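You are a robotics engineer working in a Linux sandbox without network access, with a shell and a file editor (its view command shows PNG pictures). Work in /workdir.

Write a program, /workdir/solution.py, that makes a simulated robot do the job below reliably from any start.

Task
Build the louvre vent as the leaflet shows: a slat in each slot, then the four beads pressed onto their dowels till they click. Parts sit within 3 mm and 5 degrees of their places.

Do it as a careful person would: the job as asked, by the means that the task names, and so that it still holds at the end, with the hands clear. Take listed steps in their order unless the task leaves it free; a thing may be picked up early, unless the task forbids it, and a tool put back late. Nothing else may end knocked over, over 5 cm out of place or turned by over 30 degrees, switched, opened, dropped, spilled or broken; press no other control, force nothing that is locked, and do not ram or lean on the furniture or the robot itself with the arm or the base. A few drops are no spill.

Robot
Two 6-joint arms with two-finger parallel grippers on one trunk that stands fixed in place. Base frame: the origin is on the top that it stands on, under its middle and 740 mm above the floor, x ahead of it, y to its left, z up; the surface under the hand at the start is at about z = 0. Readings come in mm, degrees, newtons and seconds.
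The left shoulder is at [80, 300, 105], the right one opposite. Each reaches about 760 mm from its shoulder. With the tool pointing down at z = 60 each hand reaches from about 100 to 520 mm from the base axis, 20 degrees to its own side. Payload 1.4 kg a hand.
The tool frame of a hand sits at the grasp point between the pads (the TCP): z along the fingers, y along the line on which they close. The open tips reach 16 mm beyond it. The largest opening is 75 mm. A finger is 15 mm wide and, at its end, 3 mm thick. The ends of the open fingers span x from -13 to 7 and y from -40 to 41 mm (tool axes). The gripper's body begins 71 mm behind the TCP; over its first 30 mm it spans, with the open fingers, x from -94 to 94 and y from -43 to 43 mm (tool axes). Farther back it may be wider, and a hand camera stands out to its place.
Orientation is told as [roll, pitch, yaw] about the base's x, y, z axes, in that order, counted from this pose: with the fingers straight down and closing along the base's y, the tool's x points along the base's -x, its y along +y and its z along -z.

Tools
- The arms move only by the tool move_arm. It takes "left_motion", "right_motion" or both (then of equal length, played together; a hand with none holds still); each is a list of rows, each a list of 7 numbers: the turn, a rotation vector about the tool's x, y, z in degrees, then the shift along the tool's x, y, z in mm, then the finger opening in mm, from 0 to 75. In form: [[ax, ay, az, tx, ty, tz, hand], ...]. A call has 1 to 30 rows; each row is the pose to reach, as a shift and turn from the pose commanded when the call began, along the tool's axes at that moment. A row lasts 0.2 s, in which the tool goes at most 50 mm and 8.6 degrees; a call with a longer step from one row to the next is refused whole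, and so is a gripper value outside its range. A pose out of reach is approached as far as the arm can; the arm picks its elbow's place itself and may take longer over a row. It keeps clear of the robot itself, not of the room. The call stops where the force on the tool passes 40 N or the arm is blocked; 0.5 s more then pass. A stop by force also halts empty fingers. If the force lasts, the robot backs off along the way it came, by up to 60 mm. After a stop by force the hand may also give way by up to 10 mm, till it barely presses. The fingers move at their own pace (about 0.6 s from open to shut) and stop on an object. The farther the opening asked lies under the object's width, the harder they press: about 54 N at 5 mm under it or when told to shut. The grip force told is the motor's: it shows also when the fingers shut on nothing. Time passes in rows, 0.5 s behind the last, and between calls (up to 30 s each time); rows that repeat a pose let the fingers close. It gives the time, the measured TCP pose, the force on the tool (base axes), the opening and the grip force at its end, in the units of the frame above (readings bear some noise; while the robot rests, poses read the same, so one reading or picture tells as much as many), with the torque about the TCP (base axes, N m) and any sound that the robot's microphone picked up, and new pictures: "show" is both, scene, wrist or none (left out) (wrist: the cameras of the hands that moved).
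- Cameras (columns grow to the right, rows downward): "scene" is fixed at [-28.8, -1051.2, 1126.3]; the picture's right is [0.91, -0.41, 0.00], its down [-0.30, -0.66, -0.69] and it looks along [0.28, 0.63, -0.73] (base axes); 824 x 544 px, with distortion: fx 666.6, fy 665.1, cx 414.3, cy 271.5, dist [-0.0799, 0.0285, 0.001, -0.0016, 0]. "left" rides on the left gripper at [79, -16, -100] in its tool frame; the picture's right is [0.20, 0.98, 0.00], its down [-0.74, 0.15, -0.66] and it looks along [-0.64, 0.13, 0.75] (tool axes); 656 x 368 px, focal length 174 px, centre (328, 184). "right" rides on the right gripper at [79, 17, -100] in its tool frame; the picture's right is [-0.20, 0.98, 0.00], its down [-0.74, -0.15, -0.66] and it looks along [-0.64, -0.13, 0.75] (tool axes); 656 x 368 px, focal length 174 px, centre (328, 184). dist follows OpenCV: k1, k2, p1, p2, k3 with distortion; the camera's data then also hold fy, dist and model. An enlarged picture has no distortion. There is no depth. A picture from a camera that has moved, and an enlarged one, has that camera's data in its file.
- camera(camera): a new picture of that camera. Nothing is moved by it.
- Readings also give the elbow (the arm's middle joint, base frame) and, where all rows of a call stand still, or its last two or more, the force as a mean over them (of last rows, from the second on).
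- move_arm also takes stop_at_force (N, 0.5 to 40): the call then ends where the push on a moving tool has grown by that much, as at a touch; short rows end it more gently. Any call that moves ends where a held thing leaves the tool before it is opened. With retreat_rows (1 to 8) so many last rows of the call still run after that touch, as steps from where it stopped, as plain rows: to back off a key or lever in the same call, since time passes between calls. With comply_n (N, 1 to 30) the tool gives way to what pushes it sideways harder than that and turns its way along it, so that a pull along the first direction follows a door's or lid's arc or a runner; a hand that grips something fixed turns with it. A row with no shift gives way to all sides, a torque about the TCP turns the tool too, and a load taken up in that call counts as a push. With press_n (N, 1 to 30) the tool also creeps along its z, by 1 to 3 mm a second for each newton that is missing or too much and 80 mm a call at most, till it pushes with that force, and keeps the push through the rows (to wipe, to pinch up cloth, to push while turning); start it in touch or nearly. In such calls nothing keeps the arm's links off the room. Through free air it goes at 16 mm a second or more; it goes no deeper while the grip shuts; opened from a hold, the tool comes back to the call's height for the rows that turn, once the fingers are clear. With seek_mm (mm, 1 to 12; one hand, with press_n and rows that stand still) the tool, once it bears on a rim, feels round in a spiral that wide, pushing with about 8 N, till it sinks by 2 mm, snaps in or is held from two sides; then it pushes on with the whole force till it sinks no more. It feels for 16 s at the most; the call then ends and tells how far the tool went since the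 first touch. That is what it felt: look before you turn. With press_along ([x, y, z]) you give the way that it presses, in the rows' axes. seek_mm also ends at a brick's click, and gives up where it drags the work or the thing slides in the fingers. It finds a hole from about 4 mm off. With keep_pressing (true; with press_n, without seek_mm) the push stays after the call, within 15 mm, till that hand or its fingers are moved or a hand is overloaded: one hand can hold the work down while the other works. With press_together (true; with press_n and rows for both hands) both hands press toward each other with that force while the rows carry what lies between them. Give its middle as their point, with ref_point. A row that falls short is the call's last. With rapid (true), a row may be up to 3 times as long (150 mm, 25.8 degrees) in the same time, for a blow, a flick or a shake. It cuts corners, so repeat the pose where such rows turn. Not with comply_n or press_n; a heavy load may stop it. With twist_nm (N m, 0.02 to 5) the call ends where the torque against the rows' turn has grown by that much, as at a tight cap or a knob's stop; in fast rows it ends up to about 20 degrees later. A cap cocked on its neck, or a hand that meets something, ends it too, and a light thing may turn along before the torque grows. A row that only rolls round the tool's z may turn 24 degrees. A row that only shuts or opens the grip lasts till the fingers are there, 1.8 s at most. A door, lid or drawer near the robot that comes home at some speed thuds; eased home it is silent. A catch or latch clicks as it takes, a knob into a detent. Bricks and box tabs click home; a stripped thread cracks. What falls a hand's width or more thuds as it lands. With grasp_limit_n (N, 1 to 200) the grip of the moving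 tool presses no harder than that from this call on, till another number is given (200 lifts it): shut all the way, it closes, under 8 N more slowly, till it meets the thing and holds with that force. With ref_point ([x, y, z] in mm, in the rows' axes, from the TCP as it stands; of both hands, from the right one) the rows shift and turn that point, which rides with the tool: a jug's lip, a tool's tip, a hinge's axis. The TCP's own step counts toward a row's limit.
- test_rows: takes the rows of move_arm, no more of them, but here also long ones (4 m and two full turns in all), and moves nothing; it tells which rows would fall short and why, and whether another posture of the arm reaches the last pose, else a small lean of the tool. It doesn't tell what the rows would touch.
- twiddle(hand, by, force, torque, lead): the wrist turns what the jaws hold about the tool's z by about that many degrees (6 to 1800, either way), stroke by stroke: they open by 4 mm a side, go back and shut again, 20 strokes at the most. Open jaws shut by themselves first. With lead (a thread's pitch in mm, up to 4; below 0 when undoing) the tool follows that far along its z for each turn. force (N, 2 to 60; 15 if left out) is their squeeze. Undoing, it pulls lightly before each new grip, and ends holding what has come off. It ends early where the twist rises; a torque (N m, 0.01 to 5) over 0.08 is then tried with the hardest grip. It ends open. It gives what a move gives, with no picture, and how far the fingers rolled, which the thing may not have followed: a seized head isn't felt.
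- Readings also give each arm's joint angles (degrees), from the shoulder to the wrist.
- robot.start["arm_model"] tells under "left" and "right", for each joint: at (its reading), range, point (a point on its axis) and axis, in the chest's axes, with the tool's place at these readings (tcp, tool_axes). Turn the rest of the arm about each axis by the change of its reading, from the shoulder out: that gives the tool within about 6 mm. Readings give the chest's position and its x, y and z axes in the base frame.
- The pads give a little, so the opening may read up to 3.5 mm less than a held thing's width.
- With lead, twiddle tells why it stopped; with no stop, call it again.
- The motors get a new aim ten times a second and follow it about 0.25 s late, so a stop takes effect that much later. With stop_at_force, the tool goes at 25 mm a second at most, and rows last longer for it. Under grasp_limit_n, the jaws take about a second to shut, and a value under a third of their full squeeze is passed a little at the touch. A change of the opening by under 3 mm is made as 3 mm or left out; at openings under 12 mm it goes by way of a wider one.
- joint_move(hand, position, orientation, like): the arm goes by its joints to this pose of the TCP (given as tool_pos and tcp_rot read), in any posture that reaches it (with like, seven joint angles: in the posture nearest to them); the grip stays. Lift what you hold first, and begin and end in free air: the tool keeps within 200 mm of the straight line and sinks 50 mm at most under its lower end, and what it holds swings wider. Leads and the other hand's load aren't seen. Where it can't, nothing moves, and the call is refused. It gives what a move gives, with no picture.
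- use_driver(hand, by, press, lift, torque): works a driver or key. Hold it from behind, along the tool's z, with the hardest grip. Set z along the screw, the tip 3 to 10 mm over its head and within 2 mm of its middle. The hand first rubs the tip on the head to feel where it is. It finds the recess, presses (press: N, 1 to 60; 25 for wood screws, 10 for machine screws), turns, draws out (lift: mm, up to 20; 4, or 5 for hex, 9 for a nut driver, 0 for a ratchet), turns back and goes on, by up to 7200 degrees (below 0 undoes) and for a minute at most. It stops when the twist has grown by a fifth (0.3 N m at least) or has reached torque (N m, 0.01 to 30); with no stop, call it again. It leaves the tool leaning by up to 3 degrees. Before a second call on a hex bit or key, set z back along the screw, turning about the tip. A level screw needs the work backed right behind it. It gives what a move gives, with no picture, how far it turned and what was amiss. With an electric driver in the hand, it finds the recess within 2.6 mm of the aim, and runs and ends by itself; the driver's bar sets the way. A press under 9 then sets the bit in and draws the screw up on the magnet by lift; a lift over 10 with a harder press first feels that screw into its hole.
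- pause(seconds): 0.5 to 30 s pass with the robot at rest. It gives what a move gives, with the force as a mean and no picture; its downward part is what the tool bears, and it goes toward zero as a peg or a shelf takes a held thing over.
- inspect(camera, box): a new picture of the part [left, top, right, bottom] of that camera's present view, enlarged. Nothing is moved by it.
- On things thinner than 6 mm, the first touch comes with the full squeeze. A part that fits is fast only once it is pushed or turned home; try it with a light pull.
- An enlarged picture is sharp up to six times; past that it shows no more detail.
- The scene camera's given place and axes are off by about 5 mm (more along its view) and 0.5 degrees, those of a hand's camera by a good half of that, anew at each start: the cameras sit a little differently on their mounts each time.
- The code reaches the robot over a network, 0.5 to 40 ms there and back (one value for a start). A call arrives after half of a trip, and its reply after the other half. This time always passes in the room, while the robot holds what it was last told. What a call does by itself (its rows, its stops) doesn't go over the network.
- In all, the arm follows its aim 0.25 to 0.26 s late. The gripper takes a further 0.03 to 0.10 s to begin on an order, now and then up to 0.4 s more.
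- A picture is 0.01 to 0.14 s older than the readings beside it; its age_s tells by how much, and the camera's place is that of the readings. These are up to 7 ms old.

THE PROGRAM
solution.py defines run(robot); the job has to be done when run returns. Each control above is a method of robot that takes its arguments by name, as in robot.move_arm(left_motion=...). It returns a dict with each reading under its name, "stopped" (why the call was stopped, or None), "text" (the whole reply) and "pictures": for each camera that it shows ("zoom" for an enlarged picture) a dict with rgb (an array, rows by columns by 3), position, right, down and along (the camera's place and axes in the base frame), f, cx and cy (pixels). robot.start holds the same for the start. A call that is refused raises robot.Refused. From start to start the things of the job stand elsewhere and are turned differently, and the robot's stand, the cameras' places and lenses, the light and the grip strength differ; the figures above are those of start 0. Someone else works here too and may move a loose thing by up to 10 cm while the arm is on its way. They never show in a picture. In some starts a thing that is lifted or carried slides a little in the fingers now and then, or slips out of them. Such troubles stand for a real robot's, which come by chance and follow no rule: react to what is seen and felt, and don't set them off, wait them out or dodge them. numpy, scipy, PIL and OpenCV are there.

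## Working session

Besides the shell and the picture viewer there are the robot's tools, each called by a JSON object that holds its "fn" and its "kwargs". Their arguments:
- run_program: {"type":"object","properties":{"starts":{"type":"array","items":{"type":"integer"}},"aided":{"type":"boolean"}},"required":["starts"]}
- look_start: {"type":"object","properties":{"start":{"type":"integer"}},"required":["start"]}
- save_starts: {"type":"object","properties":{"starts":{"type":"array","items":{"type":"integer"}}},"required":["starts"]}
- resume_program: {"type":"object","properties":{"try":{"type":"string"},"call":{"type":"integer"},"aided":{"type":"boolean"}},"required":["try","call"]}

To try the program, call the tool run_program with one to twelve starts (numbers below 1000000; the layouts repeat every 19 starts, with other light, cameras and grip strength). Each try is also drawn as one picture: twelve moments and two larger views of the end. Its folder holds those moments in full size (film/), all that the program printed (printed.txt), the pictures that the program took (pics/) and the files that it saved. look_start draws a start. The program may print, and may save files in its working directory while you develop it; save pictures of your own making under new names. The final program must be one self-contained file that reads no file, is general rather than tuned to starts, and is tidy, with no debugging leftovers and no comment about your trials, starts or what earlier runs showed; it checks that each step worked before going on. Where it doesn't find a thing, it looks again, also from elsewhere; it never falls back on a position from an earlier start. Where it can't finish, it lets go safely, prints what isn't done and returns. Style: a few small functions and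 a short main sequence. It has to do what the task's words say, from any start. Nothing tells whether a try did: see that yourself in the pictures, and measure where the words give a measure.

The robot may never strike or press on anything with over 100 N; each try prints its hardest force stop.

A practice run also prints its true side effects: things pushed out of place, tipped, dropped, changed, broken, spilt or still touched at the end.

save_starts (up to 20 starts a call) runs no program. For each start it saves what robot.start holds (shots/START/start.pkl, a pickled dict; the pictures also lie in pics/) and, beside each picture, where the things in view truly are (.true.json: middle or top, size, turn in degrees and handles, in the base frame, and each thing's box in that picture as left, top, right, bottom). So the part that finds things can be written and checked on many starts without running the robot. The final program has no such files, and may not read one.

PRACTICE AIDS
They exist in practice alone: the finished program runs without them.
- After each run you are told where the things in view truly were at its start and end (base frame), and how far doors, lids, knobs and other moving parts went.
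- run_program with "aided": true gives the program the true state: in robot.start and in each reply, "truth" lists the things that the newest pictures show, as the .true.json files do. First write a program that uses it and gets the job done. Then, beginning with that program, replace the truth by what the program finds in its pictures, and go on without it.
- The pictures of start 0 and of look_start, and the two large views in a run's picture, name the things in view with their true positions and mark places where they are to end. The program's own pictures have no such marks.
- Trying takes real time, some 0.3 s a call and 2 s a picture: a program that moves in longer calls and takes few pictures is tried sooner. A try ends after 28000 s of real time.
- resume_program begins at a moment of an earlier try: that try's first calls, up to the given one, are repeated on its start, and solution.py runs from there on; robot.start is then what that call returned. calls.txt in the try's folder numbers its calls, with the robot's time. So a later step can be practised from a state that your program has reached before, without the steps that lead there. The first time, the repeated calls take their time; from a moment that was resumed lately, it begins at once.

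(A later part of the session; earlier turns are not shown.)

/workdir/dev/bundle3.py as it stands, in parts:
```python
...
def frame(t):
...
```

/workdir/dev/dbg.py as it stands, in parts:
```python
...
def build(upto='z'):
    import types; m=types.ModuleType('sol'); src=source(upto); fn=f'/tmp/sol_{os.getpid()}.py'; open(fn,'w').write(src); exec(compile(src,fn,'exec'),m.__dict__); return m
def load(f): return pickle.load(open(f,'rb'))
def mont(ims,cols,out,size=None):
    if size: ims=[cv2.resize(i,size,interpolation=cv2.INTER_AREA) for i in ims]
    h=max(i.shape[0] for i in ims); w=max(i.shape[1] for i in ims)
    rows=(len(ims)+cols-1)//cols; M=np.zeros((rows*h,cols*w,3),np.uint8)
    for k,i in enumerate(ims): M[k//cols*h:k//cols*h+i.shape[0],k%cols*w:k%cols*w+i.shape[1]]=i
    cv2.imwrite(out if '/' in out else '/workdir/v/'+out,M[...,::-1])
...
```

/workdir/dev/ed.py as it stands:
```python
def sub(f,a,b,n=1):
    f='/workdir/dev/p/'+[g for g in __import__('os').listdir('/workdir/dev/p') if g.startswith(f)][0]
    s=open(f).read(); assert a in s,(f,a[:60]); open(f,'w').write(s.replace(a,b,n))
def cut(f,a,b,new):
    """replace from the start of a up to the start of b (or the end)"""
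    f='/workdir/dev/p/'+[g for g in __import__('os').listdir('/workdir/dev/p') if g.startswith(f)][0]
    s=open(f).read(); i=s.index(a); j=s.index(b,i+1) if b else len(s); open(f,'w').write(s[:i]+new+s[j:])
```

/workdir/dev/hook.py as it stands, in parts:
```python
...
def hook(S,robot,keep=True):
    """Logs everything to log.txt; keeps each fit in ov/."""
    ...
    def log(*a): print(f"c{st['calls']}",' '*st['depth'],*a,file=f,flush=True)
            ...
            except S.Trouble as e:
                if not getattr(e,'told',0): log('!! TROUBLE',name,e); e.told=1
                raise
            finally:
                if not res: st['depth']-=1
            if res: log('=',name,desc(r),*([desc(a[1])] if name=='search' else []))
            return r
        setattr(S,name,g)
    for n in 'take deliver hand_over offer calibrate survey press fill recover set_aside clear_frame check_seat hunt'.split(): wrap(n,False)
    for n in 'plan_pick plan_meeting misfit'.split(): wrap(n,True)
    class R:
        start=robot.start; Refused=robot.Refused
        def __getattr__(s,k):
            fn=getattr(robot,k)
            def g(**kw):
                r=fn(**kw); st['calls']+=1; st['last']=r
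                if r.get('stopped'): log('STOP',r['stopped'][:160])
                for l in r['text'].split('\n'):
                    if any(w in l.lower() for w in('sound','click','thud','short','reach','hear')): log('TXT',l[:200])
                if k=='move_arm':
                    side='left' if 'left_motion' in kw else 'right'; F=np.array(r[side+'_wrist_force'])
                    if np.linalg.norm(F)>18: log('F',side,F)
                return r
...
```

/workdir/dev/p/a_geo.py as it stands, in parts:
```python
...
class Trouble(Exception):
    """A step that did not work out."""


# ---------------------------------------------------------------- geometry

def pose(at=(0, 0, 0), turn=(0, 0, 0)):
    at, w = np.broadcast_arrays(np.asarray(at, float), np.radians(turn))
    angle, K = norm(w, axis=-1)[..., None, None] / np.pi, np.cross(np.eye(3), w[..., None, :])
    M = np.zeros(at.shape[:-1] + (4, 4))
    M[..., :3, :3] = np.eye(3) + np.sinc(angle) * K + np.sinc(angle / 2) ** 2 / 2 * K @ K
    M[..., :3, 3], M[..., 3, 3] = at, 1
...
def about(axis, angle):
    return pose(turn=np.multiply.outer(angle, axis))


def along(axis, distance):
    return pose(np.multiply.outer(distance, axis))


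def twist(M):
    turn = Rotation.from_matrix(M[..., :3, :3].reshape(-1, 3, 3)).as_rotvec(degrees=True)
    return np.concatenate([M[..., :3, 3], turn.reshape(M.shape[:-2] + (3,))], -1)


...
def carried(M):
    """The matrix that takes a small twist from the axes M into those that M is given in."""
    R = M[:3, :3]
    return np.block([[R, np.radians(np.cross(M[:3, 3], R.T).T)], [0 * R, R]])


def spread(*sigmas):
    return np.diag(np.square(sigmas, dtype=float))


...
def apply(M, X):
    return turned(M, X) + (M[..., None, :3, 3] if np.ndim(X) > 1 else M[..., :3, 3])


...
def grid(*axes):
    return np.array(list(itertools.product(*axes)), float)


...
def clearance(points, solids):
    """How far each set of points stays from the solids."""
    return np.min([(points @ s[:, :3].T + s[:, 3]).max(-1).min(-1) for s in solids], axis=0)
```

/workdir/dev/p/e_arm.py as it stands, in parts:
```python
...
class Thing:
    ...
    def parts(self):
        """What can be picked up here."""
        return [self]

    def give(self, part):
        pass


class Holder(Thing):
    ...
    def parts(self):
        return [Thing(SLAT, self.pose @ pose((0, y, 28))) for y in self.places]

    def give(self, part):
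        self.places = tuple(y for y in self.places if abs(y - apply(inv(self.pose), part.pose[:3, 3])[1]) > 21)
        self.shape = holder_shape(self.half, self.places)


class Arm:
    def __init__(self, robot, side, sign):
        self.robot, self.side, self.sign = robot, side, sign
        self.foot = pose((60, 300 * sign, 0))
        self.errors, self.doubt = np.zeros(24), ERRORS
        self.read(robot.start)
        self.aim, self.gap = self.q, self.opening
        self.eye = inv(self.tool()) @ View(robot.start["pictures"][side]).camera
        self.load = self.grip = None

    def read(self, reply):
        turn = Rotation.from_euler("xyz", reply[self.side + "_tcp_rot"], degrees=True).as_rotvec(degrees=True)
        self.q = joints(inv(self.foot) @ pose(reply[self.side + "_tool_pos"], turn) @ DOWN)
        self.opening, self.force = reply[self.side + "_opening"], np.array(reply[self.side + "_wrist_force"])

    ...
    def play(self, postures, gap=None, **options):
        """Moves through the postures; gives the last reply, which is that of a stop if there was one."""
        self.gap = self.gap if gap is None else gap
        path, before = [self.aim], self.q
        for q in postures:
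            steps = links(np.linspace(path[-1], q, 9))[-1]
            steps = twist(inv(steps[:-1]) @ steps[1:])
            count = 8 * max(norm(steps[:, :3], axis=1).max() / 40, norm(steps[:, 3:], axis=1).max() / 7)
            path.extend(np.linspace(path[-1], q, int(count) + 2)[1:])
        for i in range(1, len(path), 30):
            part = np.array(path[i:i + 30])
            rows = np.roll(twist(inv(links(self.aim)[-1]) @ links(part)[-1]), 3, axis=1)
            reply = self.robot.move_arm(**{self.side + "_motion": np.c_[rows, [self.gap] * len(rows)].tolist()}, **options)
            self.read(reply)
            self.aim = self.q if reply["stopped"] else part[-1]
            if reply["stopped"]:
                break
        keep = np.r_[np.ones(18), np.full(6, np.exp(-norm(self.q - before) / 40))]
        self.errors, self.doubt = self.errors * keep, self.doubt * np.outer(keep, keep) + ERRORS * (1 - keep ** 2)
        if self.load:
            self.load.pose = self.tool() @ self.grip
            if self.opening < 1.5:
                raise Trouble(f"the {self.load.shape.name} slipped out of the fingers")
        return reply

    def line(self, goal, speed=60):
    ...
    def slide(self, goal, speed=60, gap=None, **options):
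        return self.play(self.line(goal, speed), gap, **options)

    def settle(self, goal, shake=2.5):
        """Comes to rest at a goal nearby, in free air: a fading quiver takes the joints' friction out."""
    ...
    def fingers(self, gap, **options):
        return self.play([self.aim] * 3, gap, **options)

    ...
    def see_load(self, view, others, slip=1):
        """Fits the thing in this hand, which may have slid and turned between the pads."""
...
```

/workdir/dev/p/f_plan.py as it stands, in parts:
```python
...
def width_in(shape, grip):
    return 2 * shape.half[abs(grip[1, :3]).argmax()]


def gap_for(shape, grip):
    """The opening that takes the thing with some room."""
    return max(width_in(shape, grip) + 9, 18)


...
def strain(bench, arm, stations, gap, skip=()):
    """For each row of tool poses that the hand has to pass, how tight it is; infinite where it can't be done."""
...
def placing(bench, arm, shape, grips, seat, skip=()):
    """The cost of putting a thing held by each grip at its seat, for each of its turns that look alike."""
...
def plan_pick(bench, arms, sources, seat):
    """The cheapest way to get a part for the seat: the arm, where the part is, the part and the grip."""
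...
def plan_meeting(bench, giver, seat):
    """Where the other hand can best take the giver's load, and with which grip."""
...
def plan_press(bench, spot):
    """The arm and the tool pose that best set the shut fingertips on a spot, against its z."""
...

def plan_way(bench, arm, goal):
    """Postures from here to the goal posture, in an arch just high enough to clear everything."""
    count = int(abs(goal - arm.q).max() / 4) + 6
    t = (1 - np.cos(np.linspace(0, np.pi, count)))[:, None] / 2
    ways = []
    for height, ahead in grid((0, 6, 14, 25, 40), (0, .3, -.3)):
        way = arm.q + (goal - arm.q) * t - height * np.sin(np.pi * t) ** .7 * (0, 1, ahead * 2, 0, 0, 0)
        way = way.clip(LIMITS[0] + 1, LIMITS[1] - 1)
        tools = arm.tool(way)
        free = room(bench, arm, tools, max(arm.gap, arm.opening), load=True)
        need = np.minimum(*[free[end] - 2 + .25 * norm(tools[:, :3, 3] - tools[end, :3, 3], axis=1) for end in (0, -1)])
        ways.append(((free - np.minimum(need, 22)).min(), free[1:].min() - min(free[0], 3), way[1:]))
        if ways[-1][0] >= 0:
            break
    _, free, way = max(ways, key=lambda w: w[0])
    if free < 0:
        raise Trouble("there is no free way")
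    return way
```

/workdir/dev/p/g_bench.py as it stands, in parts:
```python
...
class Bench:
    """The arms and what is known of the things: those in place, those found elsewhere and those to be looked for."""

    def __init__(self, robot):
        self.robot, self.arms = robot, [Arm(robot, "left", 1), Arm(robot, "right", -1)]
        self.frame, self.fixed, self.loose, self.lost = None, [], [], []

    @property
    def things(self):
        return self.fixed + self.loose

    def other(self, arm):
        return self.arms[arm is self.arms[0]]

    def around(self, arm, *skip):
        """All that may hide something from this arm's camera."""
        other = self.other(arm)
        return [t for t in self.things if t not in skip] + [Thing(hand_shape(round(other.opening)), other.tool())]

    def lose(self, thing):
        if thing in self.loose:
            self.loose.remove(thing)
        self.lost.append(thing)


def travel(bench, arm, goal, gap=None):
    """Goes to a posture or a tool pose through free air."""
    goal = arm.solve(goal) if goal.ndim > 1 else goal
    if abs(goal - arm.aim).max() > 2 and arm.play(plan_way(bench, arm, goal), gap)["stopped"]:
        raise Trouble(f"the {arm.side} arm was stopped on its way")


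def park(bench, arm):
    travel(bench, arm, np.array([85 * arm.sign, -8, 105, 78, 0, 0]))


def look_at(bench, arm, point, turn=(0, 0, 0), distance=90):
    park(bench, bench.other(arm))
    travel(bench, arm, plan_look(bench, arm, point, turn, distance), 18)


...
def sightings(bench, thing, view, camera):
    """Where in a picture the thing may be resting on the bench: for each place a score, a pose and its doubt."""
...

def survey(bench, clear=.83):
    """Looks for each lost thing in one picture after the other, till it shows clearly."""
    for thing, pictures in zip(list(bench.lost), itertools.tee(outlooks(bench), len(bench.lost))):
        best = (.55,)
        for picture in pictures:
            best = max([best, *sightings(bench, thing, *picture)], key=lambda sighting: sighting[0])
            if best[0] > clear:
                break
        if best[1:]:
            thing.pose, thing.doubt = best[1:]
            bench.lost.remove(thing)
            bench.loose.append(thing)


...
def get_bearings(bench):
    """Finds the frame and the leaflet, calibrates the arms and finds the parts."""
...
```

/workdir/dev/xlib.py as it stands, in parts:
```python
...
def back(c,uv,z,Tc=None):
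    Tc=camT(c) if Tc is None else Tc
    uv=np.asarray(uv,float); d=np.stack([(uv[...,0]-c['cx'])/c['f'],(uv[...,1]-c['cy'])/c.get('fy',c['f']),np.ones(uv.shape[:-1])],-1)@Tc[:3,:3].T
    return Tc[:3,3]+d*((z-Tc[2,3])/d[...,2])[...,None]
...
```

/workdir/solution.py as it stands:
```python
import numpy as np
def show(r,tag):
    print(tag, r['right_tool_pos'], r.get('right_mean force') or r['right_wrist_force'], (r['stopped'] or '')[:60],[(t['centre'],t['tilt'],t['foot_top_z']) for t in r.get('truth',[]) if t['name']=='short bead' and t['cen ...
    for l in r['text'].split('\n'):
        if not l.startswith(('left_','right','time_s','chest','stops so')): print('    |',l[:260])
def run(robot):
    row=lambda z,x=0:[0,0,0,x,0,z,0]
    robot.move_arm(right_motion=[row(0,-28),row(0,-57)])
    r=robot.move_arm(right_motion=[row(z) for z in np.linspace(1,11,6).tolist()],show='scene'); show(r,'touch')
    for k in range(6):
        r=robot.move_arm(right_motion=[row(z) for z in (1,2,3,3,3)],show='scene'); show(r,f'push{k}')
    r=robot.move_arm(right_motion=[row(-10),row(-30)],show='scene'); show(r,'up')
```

```bash
cd /workdir/dev && python3 - <<'E'
from ed import *
sub('e','self.load = self.grip = None','self.load, self.grip, self.clicks = None, None, 0')
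sub('e','''            self.read(reply)
''','''            self.read(reply)
            self.clicks += any(sound in str(reply.get("heard")) for sound in ("snap", "click"))
''')
sub('e','''            if self.opening < 1.5:
                raise Trouble(f"the {self.load.shape.name} slipped out of the fingers")
''','''            if self.opening < 1.5:
                part, self.load = self.load, None
                raise Lost(part, "slipped out of the fingers")
''')
sub('a','''    """A step that did not work out."""
''','''    """A step that did not work out."""


class Lost(Trouble):
    """A thing is no longer where it was thought to be."""

    def __init__(self, thing, how):
        super().__init__(f"the {thing.shape.name} {how}")
        self.thing = thing
''')
sub('g','''        best = (.55,)
        for picture in pictures:
            best = max([best, *sightings(bench, thing, *picture)], key=lambda sighting: sighting[0])
            if best[0] > clear:''','''        best = (.55,)
        for tried, picture in enumerate(pictures):
            best = max([best, *sightings(bench, thing, *picture)], key=lambda sighting: sighting[0])
            if best[0] > clear - .012 * tried:''')
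sub('g','clear=.83','clear=.85')
sub('g','''    def lose(self, thing):
        if thing in self.loose:
            self.loose.remove(thing)
        self.lost.append(thing)
''','''    def lose(self, thing):
        if thing in self.loose:
            self.loose.remove(thing)
            self.lost.append(thing)
''')
sub('f','def plan_way(','''def plan_aside(bench, arm):
    """A free place on the bench to lay the load down."""
    shape = arm.load.shape
    rest = min(about(EX, [0, 90, 180, 270]), key=lambda roll: (roll @ inv(arm.grip))[2, 2])
    rest = along(EZ, abs(rest[2, :3]) @ shape.half) @ rest
    x, y, yaw = grid(range(150, 520, 40), range(-520, 521, 40), range(0, 360, 30)).T
    places = along(EX, x) @ along(EY, y) @ about(EZ, yaw) @ rest
    solids = FIXTURES[1:] + [s for t in bench.things if t is not arm.load for s in t.solids]
    places = places[clearance(apply(places, np.linspace(-EX, EX, 9) * shape.half), solids) > 55]
    stations = along(EZ, [2, HOVER]) @ places[:, None] @ inv(arm.grip)
    cost = strain(bench, arm, stations, gap_for(shape, arm.grip)) + norm(places[:, :3, 3] - arm.load.pose[:3, 3], axis=1) / 200
    if np.isinf(cost.min(initial=np.inf)):
        raise Trouble("there is no free place on the bench")
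    return places[cost.argmin()]


def plan_way(''')
E
cat > p/h_skills.py <<'E'


# ---------------------------------------------------------------- handling parts

def sight(bench, arm, thing):
    if not arm.see(arm.view(), thing, bench.around(arm, thing)):
        raise Lost(thing, "is not where it was")


def inspect_load(bench, arm):
    if not any(arm.see_load(arm.view(), bench.around(arm, arm.load), slip) for slip in (3, 8)):
        raise Trouble(f"the {arm.load.shape.name} doesn't show in the hand")


def close_in(bench, arm, source, part, grip, back):
    """Comes at a part by sight of what it is in, and shuts the fingers on it; or else draws back."""
    def tool_at(distance):
        return along(back, distance) @ source.pose @ hold
    hold, gap = inv(source.pose) @ part.pose @ inv(grip), gap_for(part.shape, grip)
    arm.slide(tool_at(24), gap=gap)
    sight(bench, arm, source)
    arm.settle(tool_at(20))
    if not arm.slide(tool_at(0), 25, stop_at_force=20)["stopped"]:
        arm.settle(tool_at(0), 1.5)
        arm.fingers(0)
        if -4.5 < arm.opening - width_in(part.shape, grip) < 2.5:
            arm.load, arm.grip = part, grip
            return
        arm.fingers(max(gap, arm.opening + 8))
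    arm.slide(tool_at(HOVER))
    raise Lost(source, "couldn't be gripped")


def let_go(arm, back):
    """Opens the fingers and draws them back."""
    gap, arm.load = gap_for(arm.load.shape, arm.grip), None
    arm.fingers(gap)
    arm.slide(along(back, 35) @ arm.tool())


def take(bench, sources, seat):
    """Picks up a part for the seat, and gives the arm that holds it."""
    arm, source, part, grip = plan_pick(bench, bench.arms, sources, seat)
    park(bench, bench.other(arm))
    travel(bench, arm, along(EZ, HOVER + 15) @ part.pose @ inv(grip), gap_for(part.shape, grip))
    sight(bench, arm, source)
    arm, source, part, grip = plan_pick(bench, [arm], [source], seat)
    travel(bench, arm, along(EZ, HOVER) @ part.pose @ inv(grip))
    close_in(bench, arm, source, part, grip, EZ)
    if part is not source:
        source.give(part)
        bench.loose.append(part)
    arm.slide(along(EZ, HOVER + 8) @ arm.tool())
    inspect_load(bench, arm)
    return arm


def set_aside(bench, arm):
    """Lays the load down at a free place."""
    part, place = arm.load, plan_aside(bench, arm)
    travel(bench, arm, along(EZ, HOVER) @ place @ inv(arm.grip))
    arm.slide(place @ inv(arm.grip), 25, stop_at_force=15)
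    let_go(arm, EZ)
    part.pose, part.doubt = place, carried(inv(place @ inv(pose(place[:3, 3])))) @ LYING @ carried(inv(place @ inv(pose(place[:3, 3])))).T


def hand_over(bench, giver, seat):
    """Passes the load to the other hand, and gives that arm."""
    taker, part = bench.other(giver), giver.load
    meeting, grip = plan_meeting(bench, giver, seat)
    travel(bench, giver, meeting @ inv(giver.grip))
    inspect_load(bench, giver)
    travel(bench, taker, part.pose @ inv(grip) @ along(EZ, -HOVER - 10), gap_for(part.shape, grip))
    part.doubt = spread(4, 4, 4, 2, 2, 2)
    sight(bench, taker, part)
    close_in(bench, taker, part, part, grip, -(part.pose @ inv(grip))[:3, 2])
    let_go(giver, -giver.tool()[:3, 2])
    park(bench, giver)
    inspect_load(bench, taker)
    return taker


def misfit(seat, M):
    """How far the part's lower ends are beside their places, and how high each is."""
    ends = seat.shape.half * [(-.8, 0, -1), (.8, 0, -1)]
    off = apply(inv(seat.pose) @ M, ends) - ends
    return norm(off[:, :2], axis=1).max(), off[:, 2]


def gauge(bench, arm, seat, slip):
    """The load's misfit, from one picture of it and the frame."""
    view = arm.view()
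    if not (arm.see_load(view, bench.around(arm, arm.load), slip) and arm.see(view, bench.frame, bench.around(arm, bench.frame))):
        return np.inf, np.full(2, np.inf)
    return misfit(seat, arm.load.pose)


def offer(bench, arm, seat):
    """Lines the load up with its seat by sight, and lowers it in; or else draws it back."""
    def tool_at(height):
        return seat.pose @ along(EZ, height) @ inv(arm.grip)
    park(bench, bench.other(arm))
    travel(bench, arm, tool_at(seat.entry + 25))
    gauge(bench, arm, seat, 4)
    for above in 10, 4, 4, 4, 4, 4:
        arm.settle(tool_at(seat.entry + above))
        beside, heights = gauge(bench, arm, seat, 1.5)
        if above == 4 and beside < .8:
            break
    if beside < 1.5:
        arm.slide(tool_at(seat.release), 20, stop_at_force=15)
        beside, heights = gauge(bench, arm, seat, 2)
        if beside < 2.5 and heights.mean() < (seat.entry + seat.release) / 2 + 1:
            return
    arm.slide(tool_at(seat.entry + 25), 30)
    raise Trouble(f"the {seat.shape.name} didn't go in")


def sits(bench, arm, part, seat):
    """Looks at a part that was let go, and tells whether it is down in its seat."""
    look_at(bench, arm, seat.pose[:3, 3], (0, 0, 0), 75)
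    view = arm.view()
    part.pose, part.doubt = seat.pose, spread(1.5, 1, 5, 2, 2, .7)
    arm.see(view, bench.frame, bench.around(arm, bench.frame))
    if not arm.see(view, part, bench.around(arm, part)):
        raise Lost(part, "is not in its seat")
    beside, heights = misfit(seat, part.pose)
    return beside < 3.5 and heights.max() < 4.5


def press(bench, spot, force):
    """Pushes on a spot with the shut fingertips."""
    arm, tool = plan_press(bench, spot)
    up = spot[:3, 2]
    park(bench, bench.other(arm))
    travel(bench, arm, along(up, 35) @ tool, 0)
    arm.see(arm.view(), bench.frame, bench.around(arm, bench.frame))
    arm.settle(along(up, 12) @ tool)
    arm.slide(along(up, -force) @ tool, 10, stop_at_force=force)
    arm.slide(along(up, 35) @ tool)
E
cat > p/i_main.py <<'E'


# ---------------------------------------------------------------- the job

def seats_in(frame):
    """All places to be filled, in the leaflet's order."""
    slots = [frame @ pose((0, y, FRAME_TOP), (SLANT, 0, 0)) @ along(EZ, -24.4) for y in SLOT_YS]
    return ([Seat(SLAT, M, 42.4, 10) for M in slots]
            + [Seat(LONG_BEAD, frame @ pose((s * 76.5, 0, 46), (0, 0, 90)), 10, 4) for s in (1, -1)]
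            + [Seat(SHORT_BEAD, frame @ pose((0, s * 177, 46)), 10, 4) for s in SIDES])


def clear_frame(bench):
    """Takes out what lies loose in the frame's opening."""
    for part in list(bench.loose):
        if part.shape in (LONG_BEAD, SHORT_BEAD) and (abs(apply(inv(bench.frame.pose), part.pose[:3, 3])) < (65, 165, 30)).all():
            set_aside(bench, take(bench, [part], Seat(part.shape, along(EZ, 60) @ part.pose, 0, 0)))


def regrip(bench, arm, seat):
    """Passes the load from hand to hand till one holds it so that it can go into the seat, and gives that arm."""
    for _ in range(4):
        costs = placing(bench, arm, seat.shape, arm.grip[None], seat)[0]
        if np.isfinite(costs.min()):
            arm.grip = arm.grip @ seat.shape.alike[costs.argmin()]
            return arm
        arm = hand_over(bench, arm, seat)
    raise Trouble(f"no hand gets a fit grip on the {seat.shape.name}")


def fit(bench, seat):
    """One attempt at filling a seat, from wherever the last one left off."""
    arm = next((arm for arm in bench.arms if arm.load), None)
    if not arm:
        survey(bench)
        clear_frame(bench)
        arm = take(bench, [t for t in bench.loose if any(part.shape is seat.shape for part in t.parts())], seat)
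    arm = regrip(bench, arm, seat)
    part, clicks = arm.load, bench.clicks
    offer(bench, arm, seat)
    let_go(arm, seat.pose[:3, 2])
    if not sits(bench, arm, part, seat):
        raise Trouble(f"the {seat.shape.name} is not down in its seat")
    for force in (25, 32, 38) * (seat.shape is not SLAT):
        if bench.clicks == clicks:
            press(bench, seat.pose @ along(EZ, 6), force)
    if seat.shape is not SLAT and bench.clicks == clicks:
        raise Trouble(f"the {seat.shape.name} doesn't click home")
    part.pose = seat.pose
    bench.loose.remove(part)
    bench.fixed.append(part)


def fill(bench, seat, attempts=7):
    for attempt in range(attempts):
        try:
            return fit(bench, seat)
        except Trouble as trouble:
            if attempt == attempts - 1:
                raise
            print("Trying again:", trouble)
            if isinstance(trouble, Lost) and not any(arm.load is trouble.thing for arm in bench.arms):
                bench.lose(trouble.thing)


def run(robot):
    bench = Bench(robot)
    get_bearings(bench)
    for seat in seats_in(bench.frame.pose):
        fill(bench, seat)
    for arm in bench.arms:
        park(bench, arm)
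E
python3 - <<'E'
import sys; sys.path.insert(0,'/workdir/dev')
from ed import *
sub('g','''    def other(self, arm):''','''    @property
    def clicks(self):
        return sum(arm.clicks for arm in self.arms)

    def other(self, arm):''')
sub('h','''    part.pose, part.doubt = place, carried(inv(place @ inv(pose(place[:3, 3])))) @ LYING @ carried(inv(place @ inv(pose(place[:3, 3])))).T
''','''    part.pose, part.doubt = place, spread(3, 3, 3, 1, 1, 1)
''')
s=open('/workdir/dev/hook.py').read()
s=s.replace("if any(w in l.lower() for w in('sound','click','thud','short','reach','hear'))","if any(w in l.lower() for w in('short','reach','hear'))").replace("check_seat hunt","sits hunt").replace("'take deliver","'take")
s=s.replace("log('STOP',r['stopped'][:160])","log('STOP',r['stopped'][:110])")
open('/workdir/dev/hook.py','w').write(s)
E
cat > exp4.py <<'E'
import os; os.environ['OMP_NUM_THREADS']='1'
import sys; sys.path.insert(0,'/workdir/dev')
from hook import *
cv2.setNumThreads(1)
S=build()
def run(robot):
    R,st=hook(S,robot); S.print=lambda *a:S.log('PRINT',*a)
    gb=S.get_bearings
    def g(b): gb(b); S.log('FOUND',[(t.shape.name,np.round(S.twist(t.pose)[[0,1,5]]).astype(int).tolist()) for t in b.things],[t.shape.name for t in b.lost])
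    S.get_bearings=g
    try: S.run(R)
    except Exception as e:
        if not isinstance(e,S.Trouble): S.log(traceback.format_exc()[-900:])
        print('FAIL',e)
    print(st['calls'],round(time.time()-st['t0']))
E
echo "exec(open('/workdir/dev/exp4.py').read())" > ../solution.py; df -h /workdir | tail -1
```

```text
/dev/vda        252G  2.2G   79G   3% /
```

{"fn": "run_program", "kwargs": {"starts": [0,2,3,6]}}

```text
start 0: the program ran to its end; ended at 174 s after 84 calls; force stops 0; side effects: none; picture: runs/014_start0/film.png
truly, at the start (base frame, mm): louvre slat middle [365.0, 315.0, 28.0], turned -91.0 degrees; louvre slat middle [364.0, 273.0, 28.0], turned -91.0 degrees; louvre slat middle [364.0, 231.0, 28.0], turned -91.0 degrees; louvre slat middle [363.0, 189.0, 28.0], turned -91.0 degrees; louvre slat middle [362.0, 147.0, 28.0], turned -91.0 degrees; louvre slat middle [217.0, -371.0, 28.0], turned -110.0 degrees; louvre slat middle [203.0, -411.0, 28.0], turned -110.0 degrees; louvre slat middle [189.0, -450.0, 28.0], turned -110.0 degrees; louvre slat middle [175.0, -490.0, 28.0], turned -110.0 degrees; long bead middle [481.0, -157.0, 6.0], turned -88.0 degrees; short bead middle [595.0, 226.0, 6.0], turned 28.0 degrees; long bead middle [533.0, -150.0, 6.0], turned -90.0 degrees; short bead middle [507.0, -510.0, 6.0], turned -51.0 degrees; slat holder middle [364.0, 231.0, 11.0], turned -91.0 degrees; slat holder middle [196.0, -430.0, 11.0], turned -110.0 degrees
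truly, at the end (base frame, mm): louvre slat middle [365.0, 315.0, 28.0], turned -91.0 degrees; louvre slat middle [364.0, 273.0, 28.0], turned -91.0 degrees; louvre slat middle [364.0, 231.0, 28.0], turned -91.0 degrees; louvre slat middle [363.0, 189.0, 28.0], turned -91.0 degrees; louvre slat middle [362.0, 147.0, 28.0], turned -91.0 degrees; louvre slat middle [217.0, -373.0, 28.0], turned -110.0 degrees; louvre slat middle [203.0, -412.0, 28.0], turned -110.0 degrees; louvre slat middle [335.0, -284.0, 20.0], turned -90.0 degrees; louvre slat middle [335.0, -250.0, 20.0], turned -90.0 degrees; long bead middle [481.0, -157.0, 6.0], turned -88.0 degrees; short bead middle [595.0, 226.0, 6.0], turned 28.0 degrees; long bead middle [533.0, -150.0, 6.0], turned -90.0 degrees; short bead middle [507.0, -510.0, 6.0], turned -51.0 degrees; slat holder middle [195.0, -432.0, 11.0], turned -110.0 degrees; slat holder middle [364.0, 231.0, 11.0], turned -91.0 degrees
FAIL there is no free way
84 167

start 2: the program ran to its end; ended at 864 s after 403 calls; force stops 0; side effects: none; picture: runs/014_start2/film.png
truly, at the start (base frame, mm): louvre slat middle [256.0, 434.0, 28.0], turned -101.0 degrees; louvre slat middle [248.0, 393.0, 28.0], turned -101.0 degrees; louvre slat middle [240.0, 351.0, 28.0], turned -101.0 degrees; louvre slat middle [232.0, 310.0, 28.0], turned -101.0 degrees; louvre slat middle [224.0, 269.0, 28.0], turned -101.0 degrees; louvre slat middle [302.0, -302.0, 28.0], turned -126.0 degrees; louvre slat middle [278.0, -335.0, 28.0], turned -126.0 degrees; louvre slat middle [253.0, -369.0, 28.0], turned -126.0 degrees; louvre slat middle [228.0, -403.0, 28.0], turned -126.0 degrees; long bead middle [431.0, -56.0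, 6.0], turned -90.0 degrees; short bead middle [389.0, 539.0, 6.0], turned -72.0 degrees; long bead middle [478.0, -14.0, 6.0], turned -88.0 degrees; short bead middle [515.0, -343.0, 6.0], turned 61.0 degrees; slat holder middle [265.0, -352.0, 11.0], turned -126.0 degrees; slat holder middle [240.0, 351.0, 11.0], turned -101.0 degrees; leaflet middle [618.0, -1.0, 133.0], turned -89.0 degrees
truly, at the end (base frame, mm): louvre slat middle [285.0, 104.0, 20.0], turned -90.0 degrees; louvre slat middle [285.0, 70.0, 20.0], turned -90.0 degrees; louvre slat middle [240.0, 354.0, 28.0], turned -100.0 degrees; louvre slat middle [285.0, 36.0, 20.0], turned 90.0 degrees; louvre slat middle [285.0, 2.0, 20.0], turned 90.0 degrees; louvre slat middle [285.0, -134.0, 20.0], turned -90.0 degrees; louvre slat middle [285.0, -100.0, 20.0], turned -90.0 degrees; louvre slat middle [285.0, -66.0, 20.0], turned -90.0 degrees; louvre slat middle [285.0, -32.0, 20.0], turned -90.0 degrees; long bead middle [431.0, -56.0, 6.0], turned -90.0 degrees; short bead middle [389.0, 539.0, 6.0], turned -72.0 degrees; long bead middle [478.0, -14.0, 6.0], turned -88.0 degrees; short bead middle [515.0, -343.0, 6.0], turned 61.0 degrees; slat holder middle [240.0, 353.0, 11.0], turned -100.0 degrees; slat holder middle [266.0, -351.0, 11.0], turned -126.0 degrees; leaflet middle [618.0, -1.0, 133.0], turned -89.0 degrees
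FAIL there is no free way
403 820

start 3: the program ran to its end; ended at 1280 s after 504 calls; force stops 0; side effects: lv slat1 is still touched; picture: runs/014_start3/film.png
truly, at the start (base frame, mm): louvre slat middle [241.0, 549.0, 28.0], turned -119.0 degrees; louvre slat middle [220.0, 512.0, 28.0], turned -119.0 degrees; louvre slat middle [199.0, 475.0, 28.0], turned -119.0 degrees; louvre slat middle [179.0, 439.0, 28.0], turned -119.0 degrees; louvre slat middle [158.0, 402.0, 28.0], turned -119.0 degrees; louvre slat middle [247.0, -153.0, 28.0], turned -87.0 degrees; louvre slat middle [249.0, -195.0, 28.0], turned -87.0 degrees; louvre slat middle [252.0, -237.0, 28.0], turned -87.0 degrees; louvre slat middle [254.0, -279.0, 28.0], turned -87.0 degrees; long bead middle [516.0, -38.0, 6.0], turned 93.0 degrees; short bead middle [467.0, 445.0, 6.0], turned 170.0 degrees; long bead middle [328.0, 153.0, 6.0], turned -74.0 degrees; short bead middle [442.0, -140.0, 6.0], turned -14.0 degrees; slat holder middle [250.0, -216.0, 11.0], turned -87.0 degrees; slat holder middle [199.0, 475.0, 11.0], turned -119.0 degrees; leaflet middle [662.0, 152.0, 133.0], turned -93.0 degrees
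truly, at the end (base frame, mm): louvre slat middle [241.0, 549.0, 28.0], turned -119.0 degrees; louvre slat middle [341.0, 110.0, 81.0], turned -92.0 degrees; louvre slat middle [335.0, 189.0, 8.0], turned -42.0 degrees; louvre slat middle [179.0, 440.0, 28.0], turned -119.0 degrees; louvre slat middle [159.0, 403.0, 28.0], turned -119.0 degrees; louvre slat middle [335.0, 16.0, 20.0], turned -90.0 degrees; louvre slat middle [335.0, 50.0, 20.0], turned -90.0 degrees; louvre slat middle [335.0, 84.0, 20.0], turned -90.0 degrees; louvre slat middle [335.0, 118.0, 20.0], turned -90.0 degrees; long bead middle [516.0, -38.0, 6.0], turned 93.0 degrees; short bead middle [467.0, 445.0, 6.0], turned 170.0 degrees; long bead middle [172.0, 120.0, 6.0], turned -90.0 degrees; short bead middle [442.0, -140.0, 6.0], turned -14.0 degrees; leaflet middle [662.0, 152.0, 133.0], turned -93.0 degrees; slat holder middle [251.0, -215.0, 11.0], turned -87.0 degrees; slat holder middle [200.0, 476.0, 11.0], turned -119.0 degrees
FAIL the slat didn't go in
504 1157

start 6: the program ran to its end; ended at 765 s after 343 calls; force stops 0; side effects: lv slat7 is still touched; picture: runs/014_start6/film.png
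truly, at the start (base frame, mm): louvre slat middle [245.0, 679.0, 28.0], turned -74.0 degrees; louvre slat middle [257.0, 639.0, 28.0], turned -74.0 degrees; louvre slat middle [269.0, 599.0, 28.0], turned -74.0 degrees; louvre slat middle [280.0, 558.0, 28.0], turned -74.0 degrees; louvre slat middle [292.0, 518.0, 28.0], turned -74.0 degrees; louvre slat middle [188.0, -29.0, 28.0], turned -84.0 degrees; louvre slat middle [193.0, -71.0, 28.0], turned -84.0 degrees; louvre slat middle [197.0, -112.0, 28.0], turned -84.0 degrees; louvre slat middle [202.0, -154.0, 28.0], turned -84.0 degrees; long bead middle [466.0, 192.0, 6.0], turned 93.0 degrees; short bead middle [534.0, 551.0, 6.0], turned -82.0 degrees; long bead middle [533.0, 250.0, 6.0], turned -90.0 degrees; short bead middle [444.0, -90.0, 6.0], turned 149.0 degrees; leaflet middle [666.0, 247.0, 133.0], turned -91.0 degrees; slat holder middle [195.0, -92.0, 11.0], turned -84.0 degrees; slat holder middle [269.0, 599.0, 11.0], turned -74.0 degrees
truly, at the end (base frame, mm): louvre slat middle [245.0, 679.0, 28.0], turned -74.0 degrees; louvre slat middle [257.0, 639.0, 28.0], turned -74.0 degrees; louvre slat middle [269.0, 599.0, 28.0], turned -74.0 degrees; louvre slat middle [280.0, 558.0, 28.0], turned -74.0 degrees; louvre slat middle [292.0, 518.0, 28.0], turned -74.0 degrees; louvre slat middle [333.0, 151.0, 24.0], turned 147.0 degrees; louvre slat middle [335.0, 101.0, 41.0], turned -90.0 degrees; louvre slat middle [336.0, 109.0, 75.0], turned -90.0 degrees; louvre slat middle [201.0, -153.0, 28.0], turned -85.0 degrees; long bead middle [466.0, 192.0, 6.0], turned 93.0 degrees; short bead middle [534.0, 551.0, 6.0], turned -82.0 degrees; long bead middle [533.0, 250.0, 6.0], turned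 -90.0 degrees; short bead middle [444.0, -90.0, 6.0], turned 149.0 degrees; slat holder middle [269.0, 599.0, 11.0], turned -74.0 degrees; slat holder middle [195.0, -90.0, 11.0], turned -85.0 degrees; leaflet middle [666.0, 247.0, 133.0], turned -91.0 degrees
FAIL the slat didn't go in
343 755
```

```bash
cd /workdir/runs; for s in 0 2 3 6; do echo == $s; grep -E 'TROUBLE|STOP|TXT|> fill|hand_over|set_aside| F ' 014_start$s/log.txt | sed 's/  */ /g' | cut -c1-135 | head -42; done
```

```text
== 0
c29 > fill seat slat@[322, -276, 20] t78
c53 > fill seat slat@[322, -242, 20] t119
c76 > fill seat slat@[322, -208, 20] t155
c78 !! TROUBLE take there is no free way
c79 !! TROUBLE take there is no free way
c80 !! TROUBLE take there is no free way
c81 !! TROUBLE take there is no free way
c82 !! TROUBLE take there is no free way
c83 !! TROUBLE take there is no free way
c84 !! TROUBLE take there is no free way
== 2
c40 > fill seat slat@[295, -129, 20] t120
c62 STOP stopped in row 10 (right hand): the force on the tool changed by as much as was asked; the commanded pose now 
c64 !! TROUBLE offer the slat didn't go in
c81 STOP stopped in row 9 (right hand): the force on the tool changed by as much as was asked; the commanded pose now l
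c83 !! TROUBLE offer the slat didn't go in
c83 > hand_over right seat slat@[295, -129, 20] t206
c84 STOP stopped in row 14 (right hand): the arm was blocked; the commanded pose is now the measured one
c84 F right [ 5.9 11.4 -18.5]
c84 !! TROUBLE hand_over the right arm was stopped on its way
c84 > hand_over right seat slat@[295, -129, 20] t209
c102 > hand_over left seat slat@[295, -129, 20] t247
c139 > fill seat slat@[295, -95, 20] t326
c162 > fill seat slat@[295, -61, 20] t361
c196 > fill seat slat@[295, -27, 20] t420
c224 !! TROUBLE offer the slat didn't go in
c237 > fill seat slat@[295, 7, 20] t497
c251 > hand_over left seat slat@[295, 7, 20] t520
c284 > fill seat slat@[295, 41, 20] t588
c297 > hand_over left seat slat@[295, 41, 20] t607
c330 > fill seat slat@[294, 75, 20] t678
c359 > fill seat slat@[294, 109, 20] t732
c380 STOP stopped in row 5 (left hand): the force on the tool changed by as much as was asked; the commanded pose now li
c382 !! TROUBLE offer the slat didn't go in
c389 STOP stopped in row 6 (left hand): the force on the tool changed by as much as was asked; the commanded pose now li
c391 !! TROUBLE offer the slat didn't go in
c403 > fill seat slat@[294, 143, 20] t818
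c403 !! TROUBLE take there is no free way
c403 !! TROUBLE take there is no free way
c403 !! TROUBLE take there is no free way
c403 !! TROUBLE take there is no free way
c403 !! TROUBLE take there is no free way
c403 !! TROUBLE take there is no free way
c403 !! TROUBLE take there is no free way
== 3
c81 > fill seat slat@[351, 23, 20] t256
c92 > set_aside left t279
c133 !! TROUBLE offer the slat didn't go in
c160 > fill seat slat@[351, 57, 20] t424
c189 > fill seat slat@[351, 91, 20] t471
c227 > fill seat slat@[352, 125, 20] t545
c263 !! TROUBLE offer the slat didn't go in
c277 !! TROUBLE offer the slat didn't go in
c293 > fill seat slat@[352, 159, 20] t680
c305 !! TROUBLE take the holder couldn't be gripped
c376 STOP stopped in row 10 (left hand): the force on the tool changed by as much as was asked; the commanded pose now l
c378 !! TROUBLE offer the slat didn't go in
c394 !! TROUBLE sits the slat is not in its seat
c456 STOP stopped in row 10 (left hand): the force on the tool changed by as much as was asked; the commanded pose now l
c458 !! TROUBLE offer the slat didn't go in
c469 !! TROUBLE offer the slat didn't go in
c485 !! TROUBLE offer the slat didn't go in
c504 !! TROUBLE offer the slat didn't go in
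== 6
c29 > fill seat slat@[336, 110, 20] t76
c59 !! TROUBLE offer the slat didn't go in
c82 !! TROUBLE offer the slat didn't go in
c101 STOP stopped in row 10 (right hand): the force on the tool changed by as much as was asked; the commanded pose now 
c106 !! TROUBLE sits the slat is not in its seat
c178 STOP stopped in row 8 (right hand): the force on the tool changed by as much as was asked; the commanded pose now l
c183 > fill seat slat@[336, 144, 20] t393
c217 STOP stopped in row 8 (right hand): the force on the tool changed by as much as was asked; the commanded pose now l
c219 !! TROUBLE offer the slat didn't go in
c243 !! TROUBLE offer the slat didn't go in
c263 STOP stopped in row 8 (right hand): the force on the tool changed by as much as was asked; the commanded pose now l
c265 !! TROUBLE offer the slat didn't go in
c291 !! TROUBLE offer the slat didn't go in
c306 !! TROUBLE offer the slat didn't go in
c323 !! TROUBLE offer the slat didn't go in
c343 !! TROUBLE offer the slat didn't go in
```

```bash
cd /workdir/runs; f(){ awk -v a=$2 -v b=$3 '{n=substr($1,2)+0} n>=a&&n<=b' $1/log.txt | sed 's/  */ /g' | cut -c1-120; }; f 014_start6 29 60; echo; f 014_start2 40 64 | tail -32
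```

```text
c29 L67 p14 sightings holder 0.91 -1.3 1.4 -2.4 -0.1 0.1 0.7 @ [191. -93.]
c29 L77 p14 sightings holder 0.91 -4.4 -1.2 -2.5 -0.1 0.1 0.7 @ [195. -90.]
c29 L81 p12 sightings long bead 0.89 -0.2 0.7 0.1 -0.0 -0.0 -0.3 @ [470. 183.]
c29 L82 p12 sightings long bead 0.89 1.1 1.4 1.1 0.0 -0.0 -0.3 @ [536. 243.]
c29 L87 p12 sightings long bead 0.72 -0.0 -2.0 1.8 -0.0 -0.0 -0.4 @ [ 494. -606.]
c29 L88 p12 sightings long bead 0.89 -0.2 0.7 0.1 -0.0 -0.0 -0.3 @ [470. 183.]
c29 L93 p12 sightings long bead 0.72 -0.0 -2.0 1.8 -0.0 -0.0 -0.4 @ [ 494. -606.]
c29 L95 p12 sightings short bead 0.86 0.1 -2.1 0.8 0.0 -0.0 -0.0 @ [539. 546.]
c29 L96 p12 sightings short bead 0.84 -0.3 -0.8 0.6 0.0 0.0 0.5 @ [446. -99.]
c29 L102 p12 sightings short bead 0.84 -0.3 -0.8 0.6 0.0 0.0 0.5 @ [446. -99.]
c29 L109 p13 sightings short bead 0.84 -0.5 -0.9 0.7 0.0 0.0 0.5 @ [446. -99.]
c29 FOUND [('leaflet', [572, 241, -2]), ('frame', [337, 244, 0]), ('holder', [272, 594, 16]), ('holder', [195, -98, 6]),
c29 > fill seat slat@[336, 110, 20] t76
c29 > survey t76
c29 > clear_frame t76
c29 > take seat slat@[336, 110, 20] t76
c29 = plan_pick right holder@[195, -98, 0] slat@[193, -77, 28] [1, 0, 21, 0, -170, 0]
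c31 L116 p15 see holder 0.89 5.0 -2.4 0.2 -0.6 -0.0 0.5
c31 = plan_pick right holder@[199, -98, 0] slat@[192, -36, 28] [1, 0, 21, 0, -170, 0]
c34 L117 p16 see holder 0.91 -0.0 1.0 -0.0 0.1 -0.1 -0.1
c41 L118 p17 see_load slat 0.90 -0.2 0.1 0.5 0.2 0.3 0.1
c41 > offer right seat slat@[336, 110, 20] t96
c43 L119 p18 see_load slat 0.86 0.9 -0.2 -3.9 -0.5 -3.9 0.0
c43 L120 p18 see frame 0.86 2.2 1.3 -1.8 -0.1 0.3 -0.2
c43 = misfit 3.81 [63.1, 71.4]
c45 L121 p19 see_load slat 0.80 -0.1 -0.0 -0.3 -0.2 -0.0 0.0
c45 L122 p19 see frame 0.84 -0.4 0.4 0.0 -0.0 0.0 0.0
c45 = misfit 1.10 [51.7, 52.2]
c47 L123 p20 see_load slat 0.78 0.4 0.0 -0.2 -0.0 -0.4 0.1
c47 L124 p20 see frame 0.86 -1.2 0.8 0.0 0.0 0.0 0.1
c47 = misfit 1.83 [46.5, 47.2]
c50 L125 p21 see_load slat 0.79 -0.2 0.0 -0.3 -0.1 0.0 -0.0
c50 L126 p21 see frame 0.79 -0.3 0.3 0.4 0.0 -0.0 0.1
c50 = misfit 1.59 [46.9, 46.6]
c54 L127 p22 see_load slat 0.78 -0.3 0.0 -0.3 -0.1 0.3 -0.0
c54 L128 p22 see frame 0.89 0.4 -0.5 -0.5 -0.1 0.1 -0.1
c54 = misfit 1.48 [46.2, 45.2]
c56 L129 p23 see_load slat 0.74 -0.4 0.0 -0.1 -0.0 0.2 -0.0
c56 L130 p23 see frame 0.87 -0.9 0.4 0.0 0.0 0.0 0.1
c56 = misfit 1.38 [46.2, 45.6]
c58 L131 p24 see_load slat 0.75 -0.4 -0.0 -0.2 -0.1 -0.1 -0.1
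c58 L132 p24 see frame 0.70 1.3 -0.8 -0.3 -0.1 -0.1 -0.2
c58 = misfit 1.62 [46.0, 46.2]
c59 !! TROUBLE offer the slat didn't go in
c59 PRINT Trying again: the slat didn't go in
c59 > offer right seat slat@[336, 110, 20] t137
c60 L133 p25 see_load slat 0.82 1.4 -0.0 0.7 0.0 -1.5 0.1
c60 L134 p25 see frame 0.90 1.5 -0.7 0.5 0.0 -0.1 -0.1
c60 = misfit 2.78 [65.6, 68.3]

c40 L165 p16 sightings short bead 0.88 -2.2 0.1 -1.4 0.0 -0.2 0.9 @ [390. 549.]
c40 FOUND [('leaflet', [533, 5, 2]), ('frame', [295, 5, 0]), ('holder', [251, 364, -11]), ('holder', [278, -348, -36]), 
c40 > fill seat slat@[295, -129, 20] t120
c40 > survey t120
c40 > clear_frame t120
c40 > take seat slat@[295, -129, 20] t120
c40 = plan_pick right holder@[278, -348, 0] slat@[315, -297, 28] [1, 0, 21, 0, -170, 0]
c42 L168 p18 see holder 0.94 -0.4 -7.8 1.5 -1.1 -0.2 -0.1
c42 = plan_pick right holder@[275, -350, 0] slat@[312, -299, 28] [1, 0, 21, 0, -170, 0]
c45 L169 p19 see holder 0.95 -0.3 0.7 -0.3 -0.2 -0.1 0.3
c51 L170 p20 see_load slat 0.90 -1.9 0.0 0.4 0.1 0.6 0.1
c51 > offer right seat slat@[295, -129, 20] t138
c53 L171 p21 see_load slat 0.83 0.3 -0.0 -0.9 -0.1 -0.5 0.1
c53 L172 p21 see frame 0.96 -1.0 -0.1 -0.2 0.0 0.1 -0.1
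c53 = misfit 3.82 [66.3, 67.6]
c55 L173 p22 see_load slat 0.73 -0.1 0.0 0.0 0.1 0.1 0.1
c55 L174 p22 see frame 0.92 1.2 -1.2 0.1 -0.0 -0.1 -0.2
c55 = misfit 0.50 [53.1, 52.6]
c57 L175 p23 see_load slat 0.76 0.1 0.1 0.2 0.2 -0.3 0.1
c57 L176 p23 see frame 0.93 -1.0 0.7 0.1 0.0 0.1 0.1
c57 = misfit 0.95 [46.6, 47.2]
c59 L177 p24 see_load slat 0.78 0.0 0.0 0.1 0.0 -0.1 -0.0
c59 L178 p24 see frame 0.94 0.5 -0.1 0.2 0.0 -0.1 -0.0
c59 = misfit 1.60 [45.6, 45.2]
c61 L179 p25 see_load slat 0.77 0.1 0.0 0.1 0.0 -0.2 0.0
c61 L180 p25 see frame 0.94 0.2 -0.0 -0.1 -0.0 -0.0 -0.0
c61 = misfit 0.61 [46.1, 46.3]
c62 STOP stopped in row 10 (right hand): the force on the tool changed by as much as was asked; the commanded pose now 
c63 L181 p26 see_load slat 0.29 -1.3 -0.1 0.1 -0.1 0.1 0.1
c64 !! TROUBLE offer the slat didn't go in
c64 PRINT Trying again: the slat didn't go in
c64 > offer right seat slat@[295, -129, 20] t164
```

```bash
cd /workdir/dev; K=2 C="(170,0,490,300)" python3 show.py 014_start6 118 119+120 && cp ../v/a.png /tmp/1.png; K=2 C="(170,0,490,300)" python3 show.py 014_start2 179+180 p26; python3 -c "
import cv2,numpy as np; cv2.imwrite('/workdir/v/a.png',np.vstack([cv2.imread('/tmp/1.png'),cv2.imread('/workdir/v/a.png')]))"
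```

```text
(no output)
```

View /workdir/v/a.png

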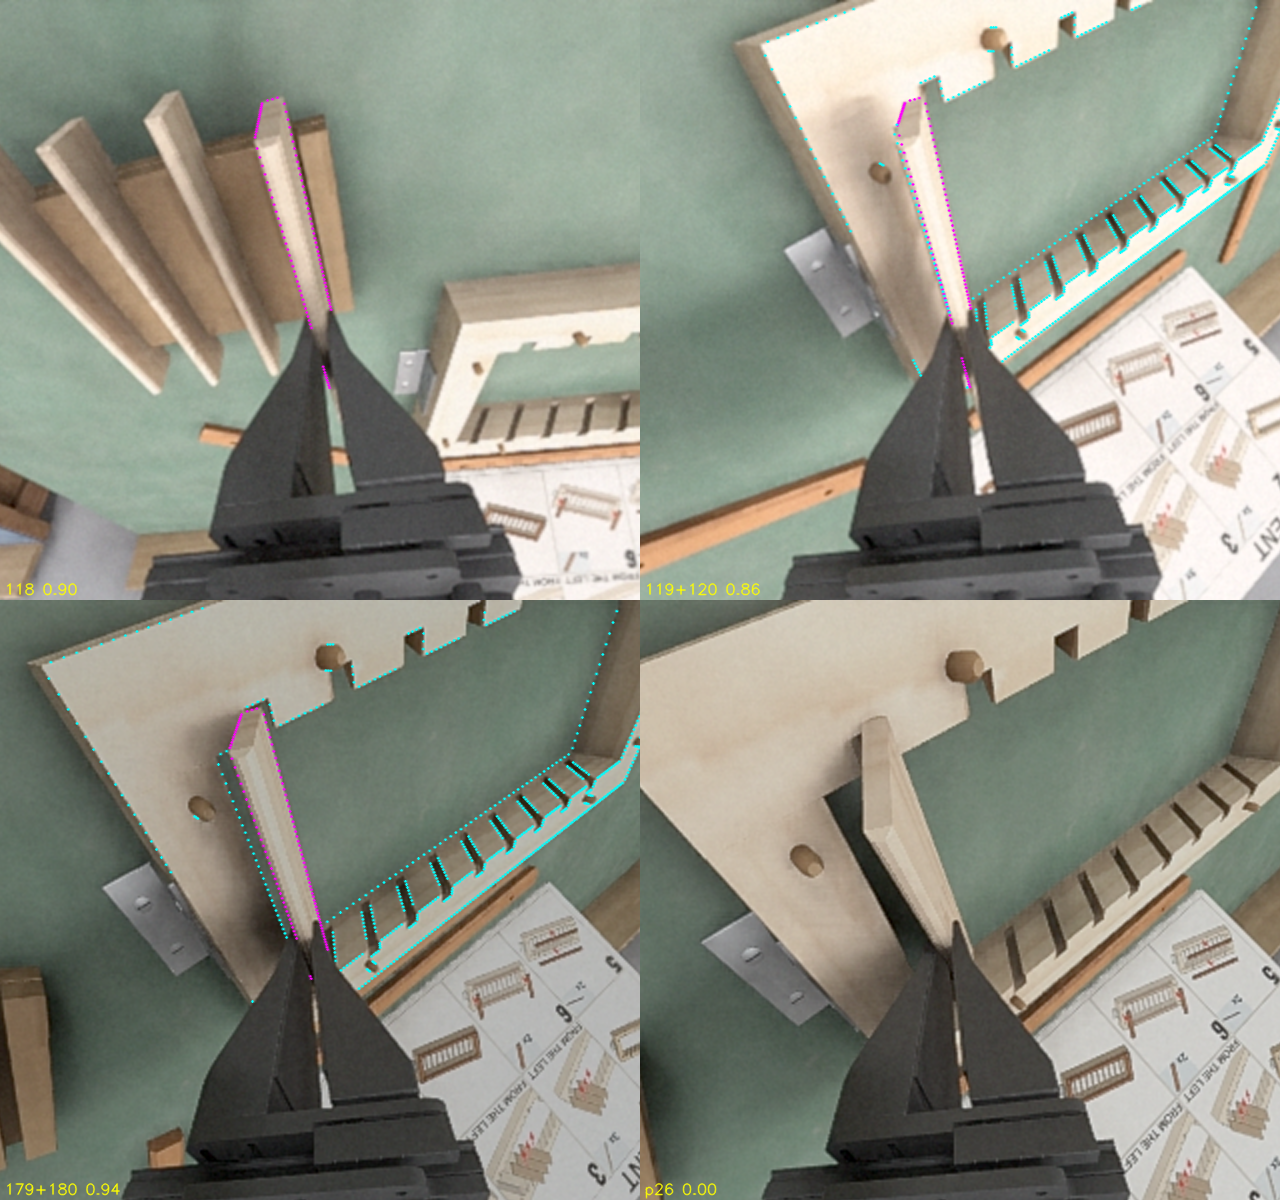

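```bash
cd /workdir; cat > solution.py <<'E'
import sys; sys.path.insert(0,'/workdir/dev')
from dbg import *
S=build('e')
def run(robot):
    def T(r):
        turn=S.Rotation.from_euler("xyz",r["right_tcp_rot"],degrees=True).as_rotvec(degrees=True); return S.pose(r["right_tool_pos"],turn)@S.DOWN
    T0=T(robot.start); d=np.array([0,np.sin(np.radians(35)),-np.cos(np.radians(35))]); dt=T0[:3,:3].T@d; ims=[]; A=S.about(S.EX,35)[:3,:3]
    for k in range(8):
        if k: r=robot.move_arm(right_motion=[[0,0,0,*(dt*2).tolist(),0]]*2)
        else: r=robot.start
        M=T(r); corner=lambda M:M@np.array([50,0,50,1.])
        print(k,A.T@(M-T0)[:3,3],A.T@(corner(M)-corner(T0))[:3],r['right_wrist_force'],r['right_opening'])
        ims.append(robot.inspect(camera='right',box=[250,25,360,87])['pictures']['zoom']['rgb'][:,100:520])
    mont(ims,4,'a.png')
E
```

```text
(no output)
```

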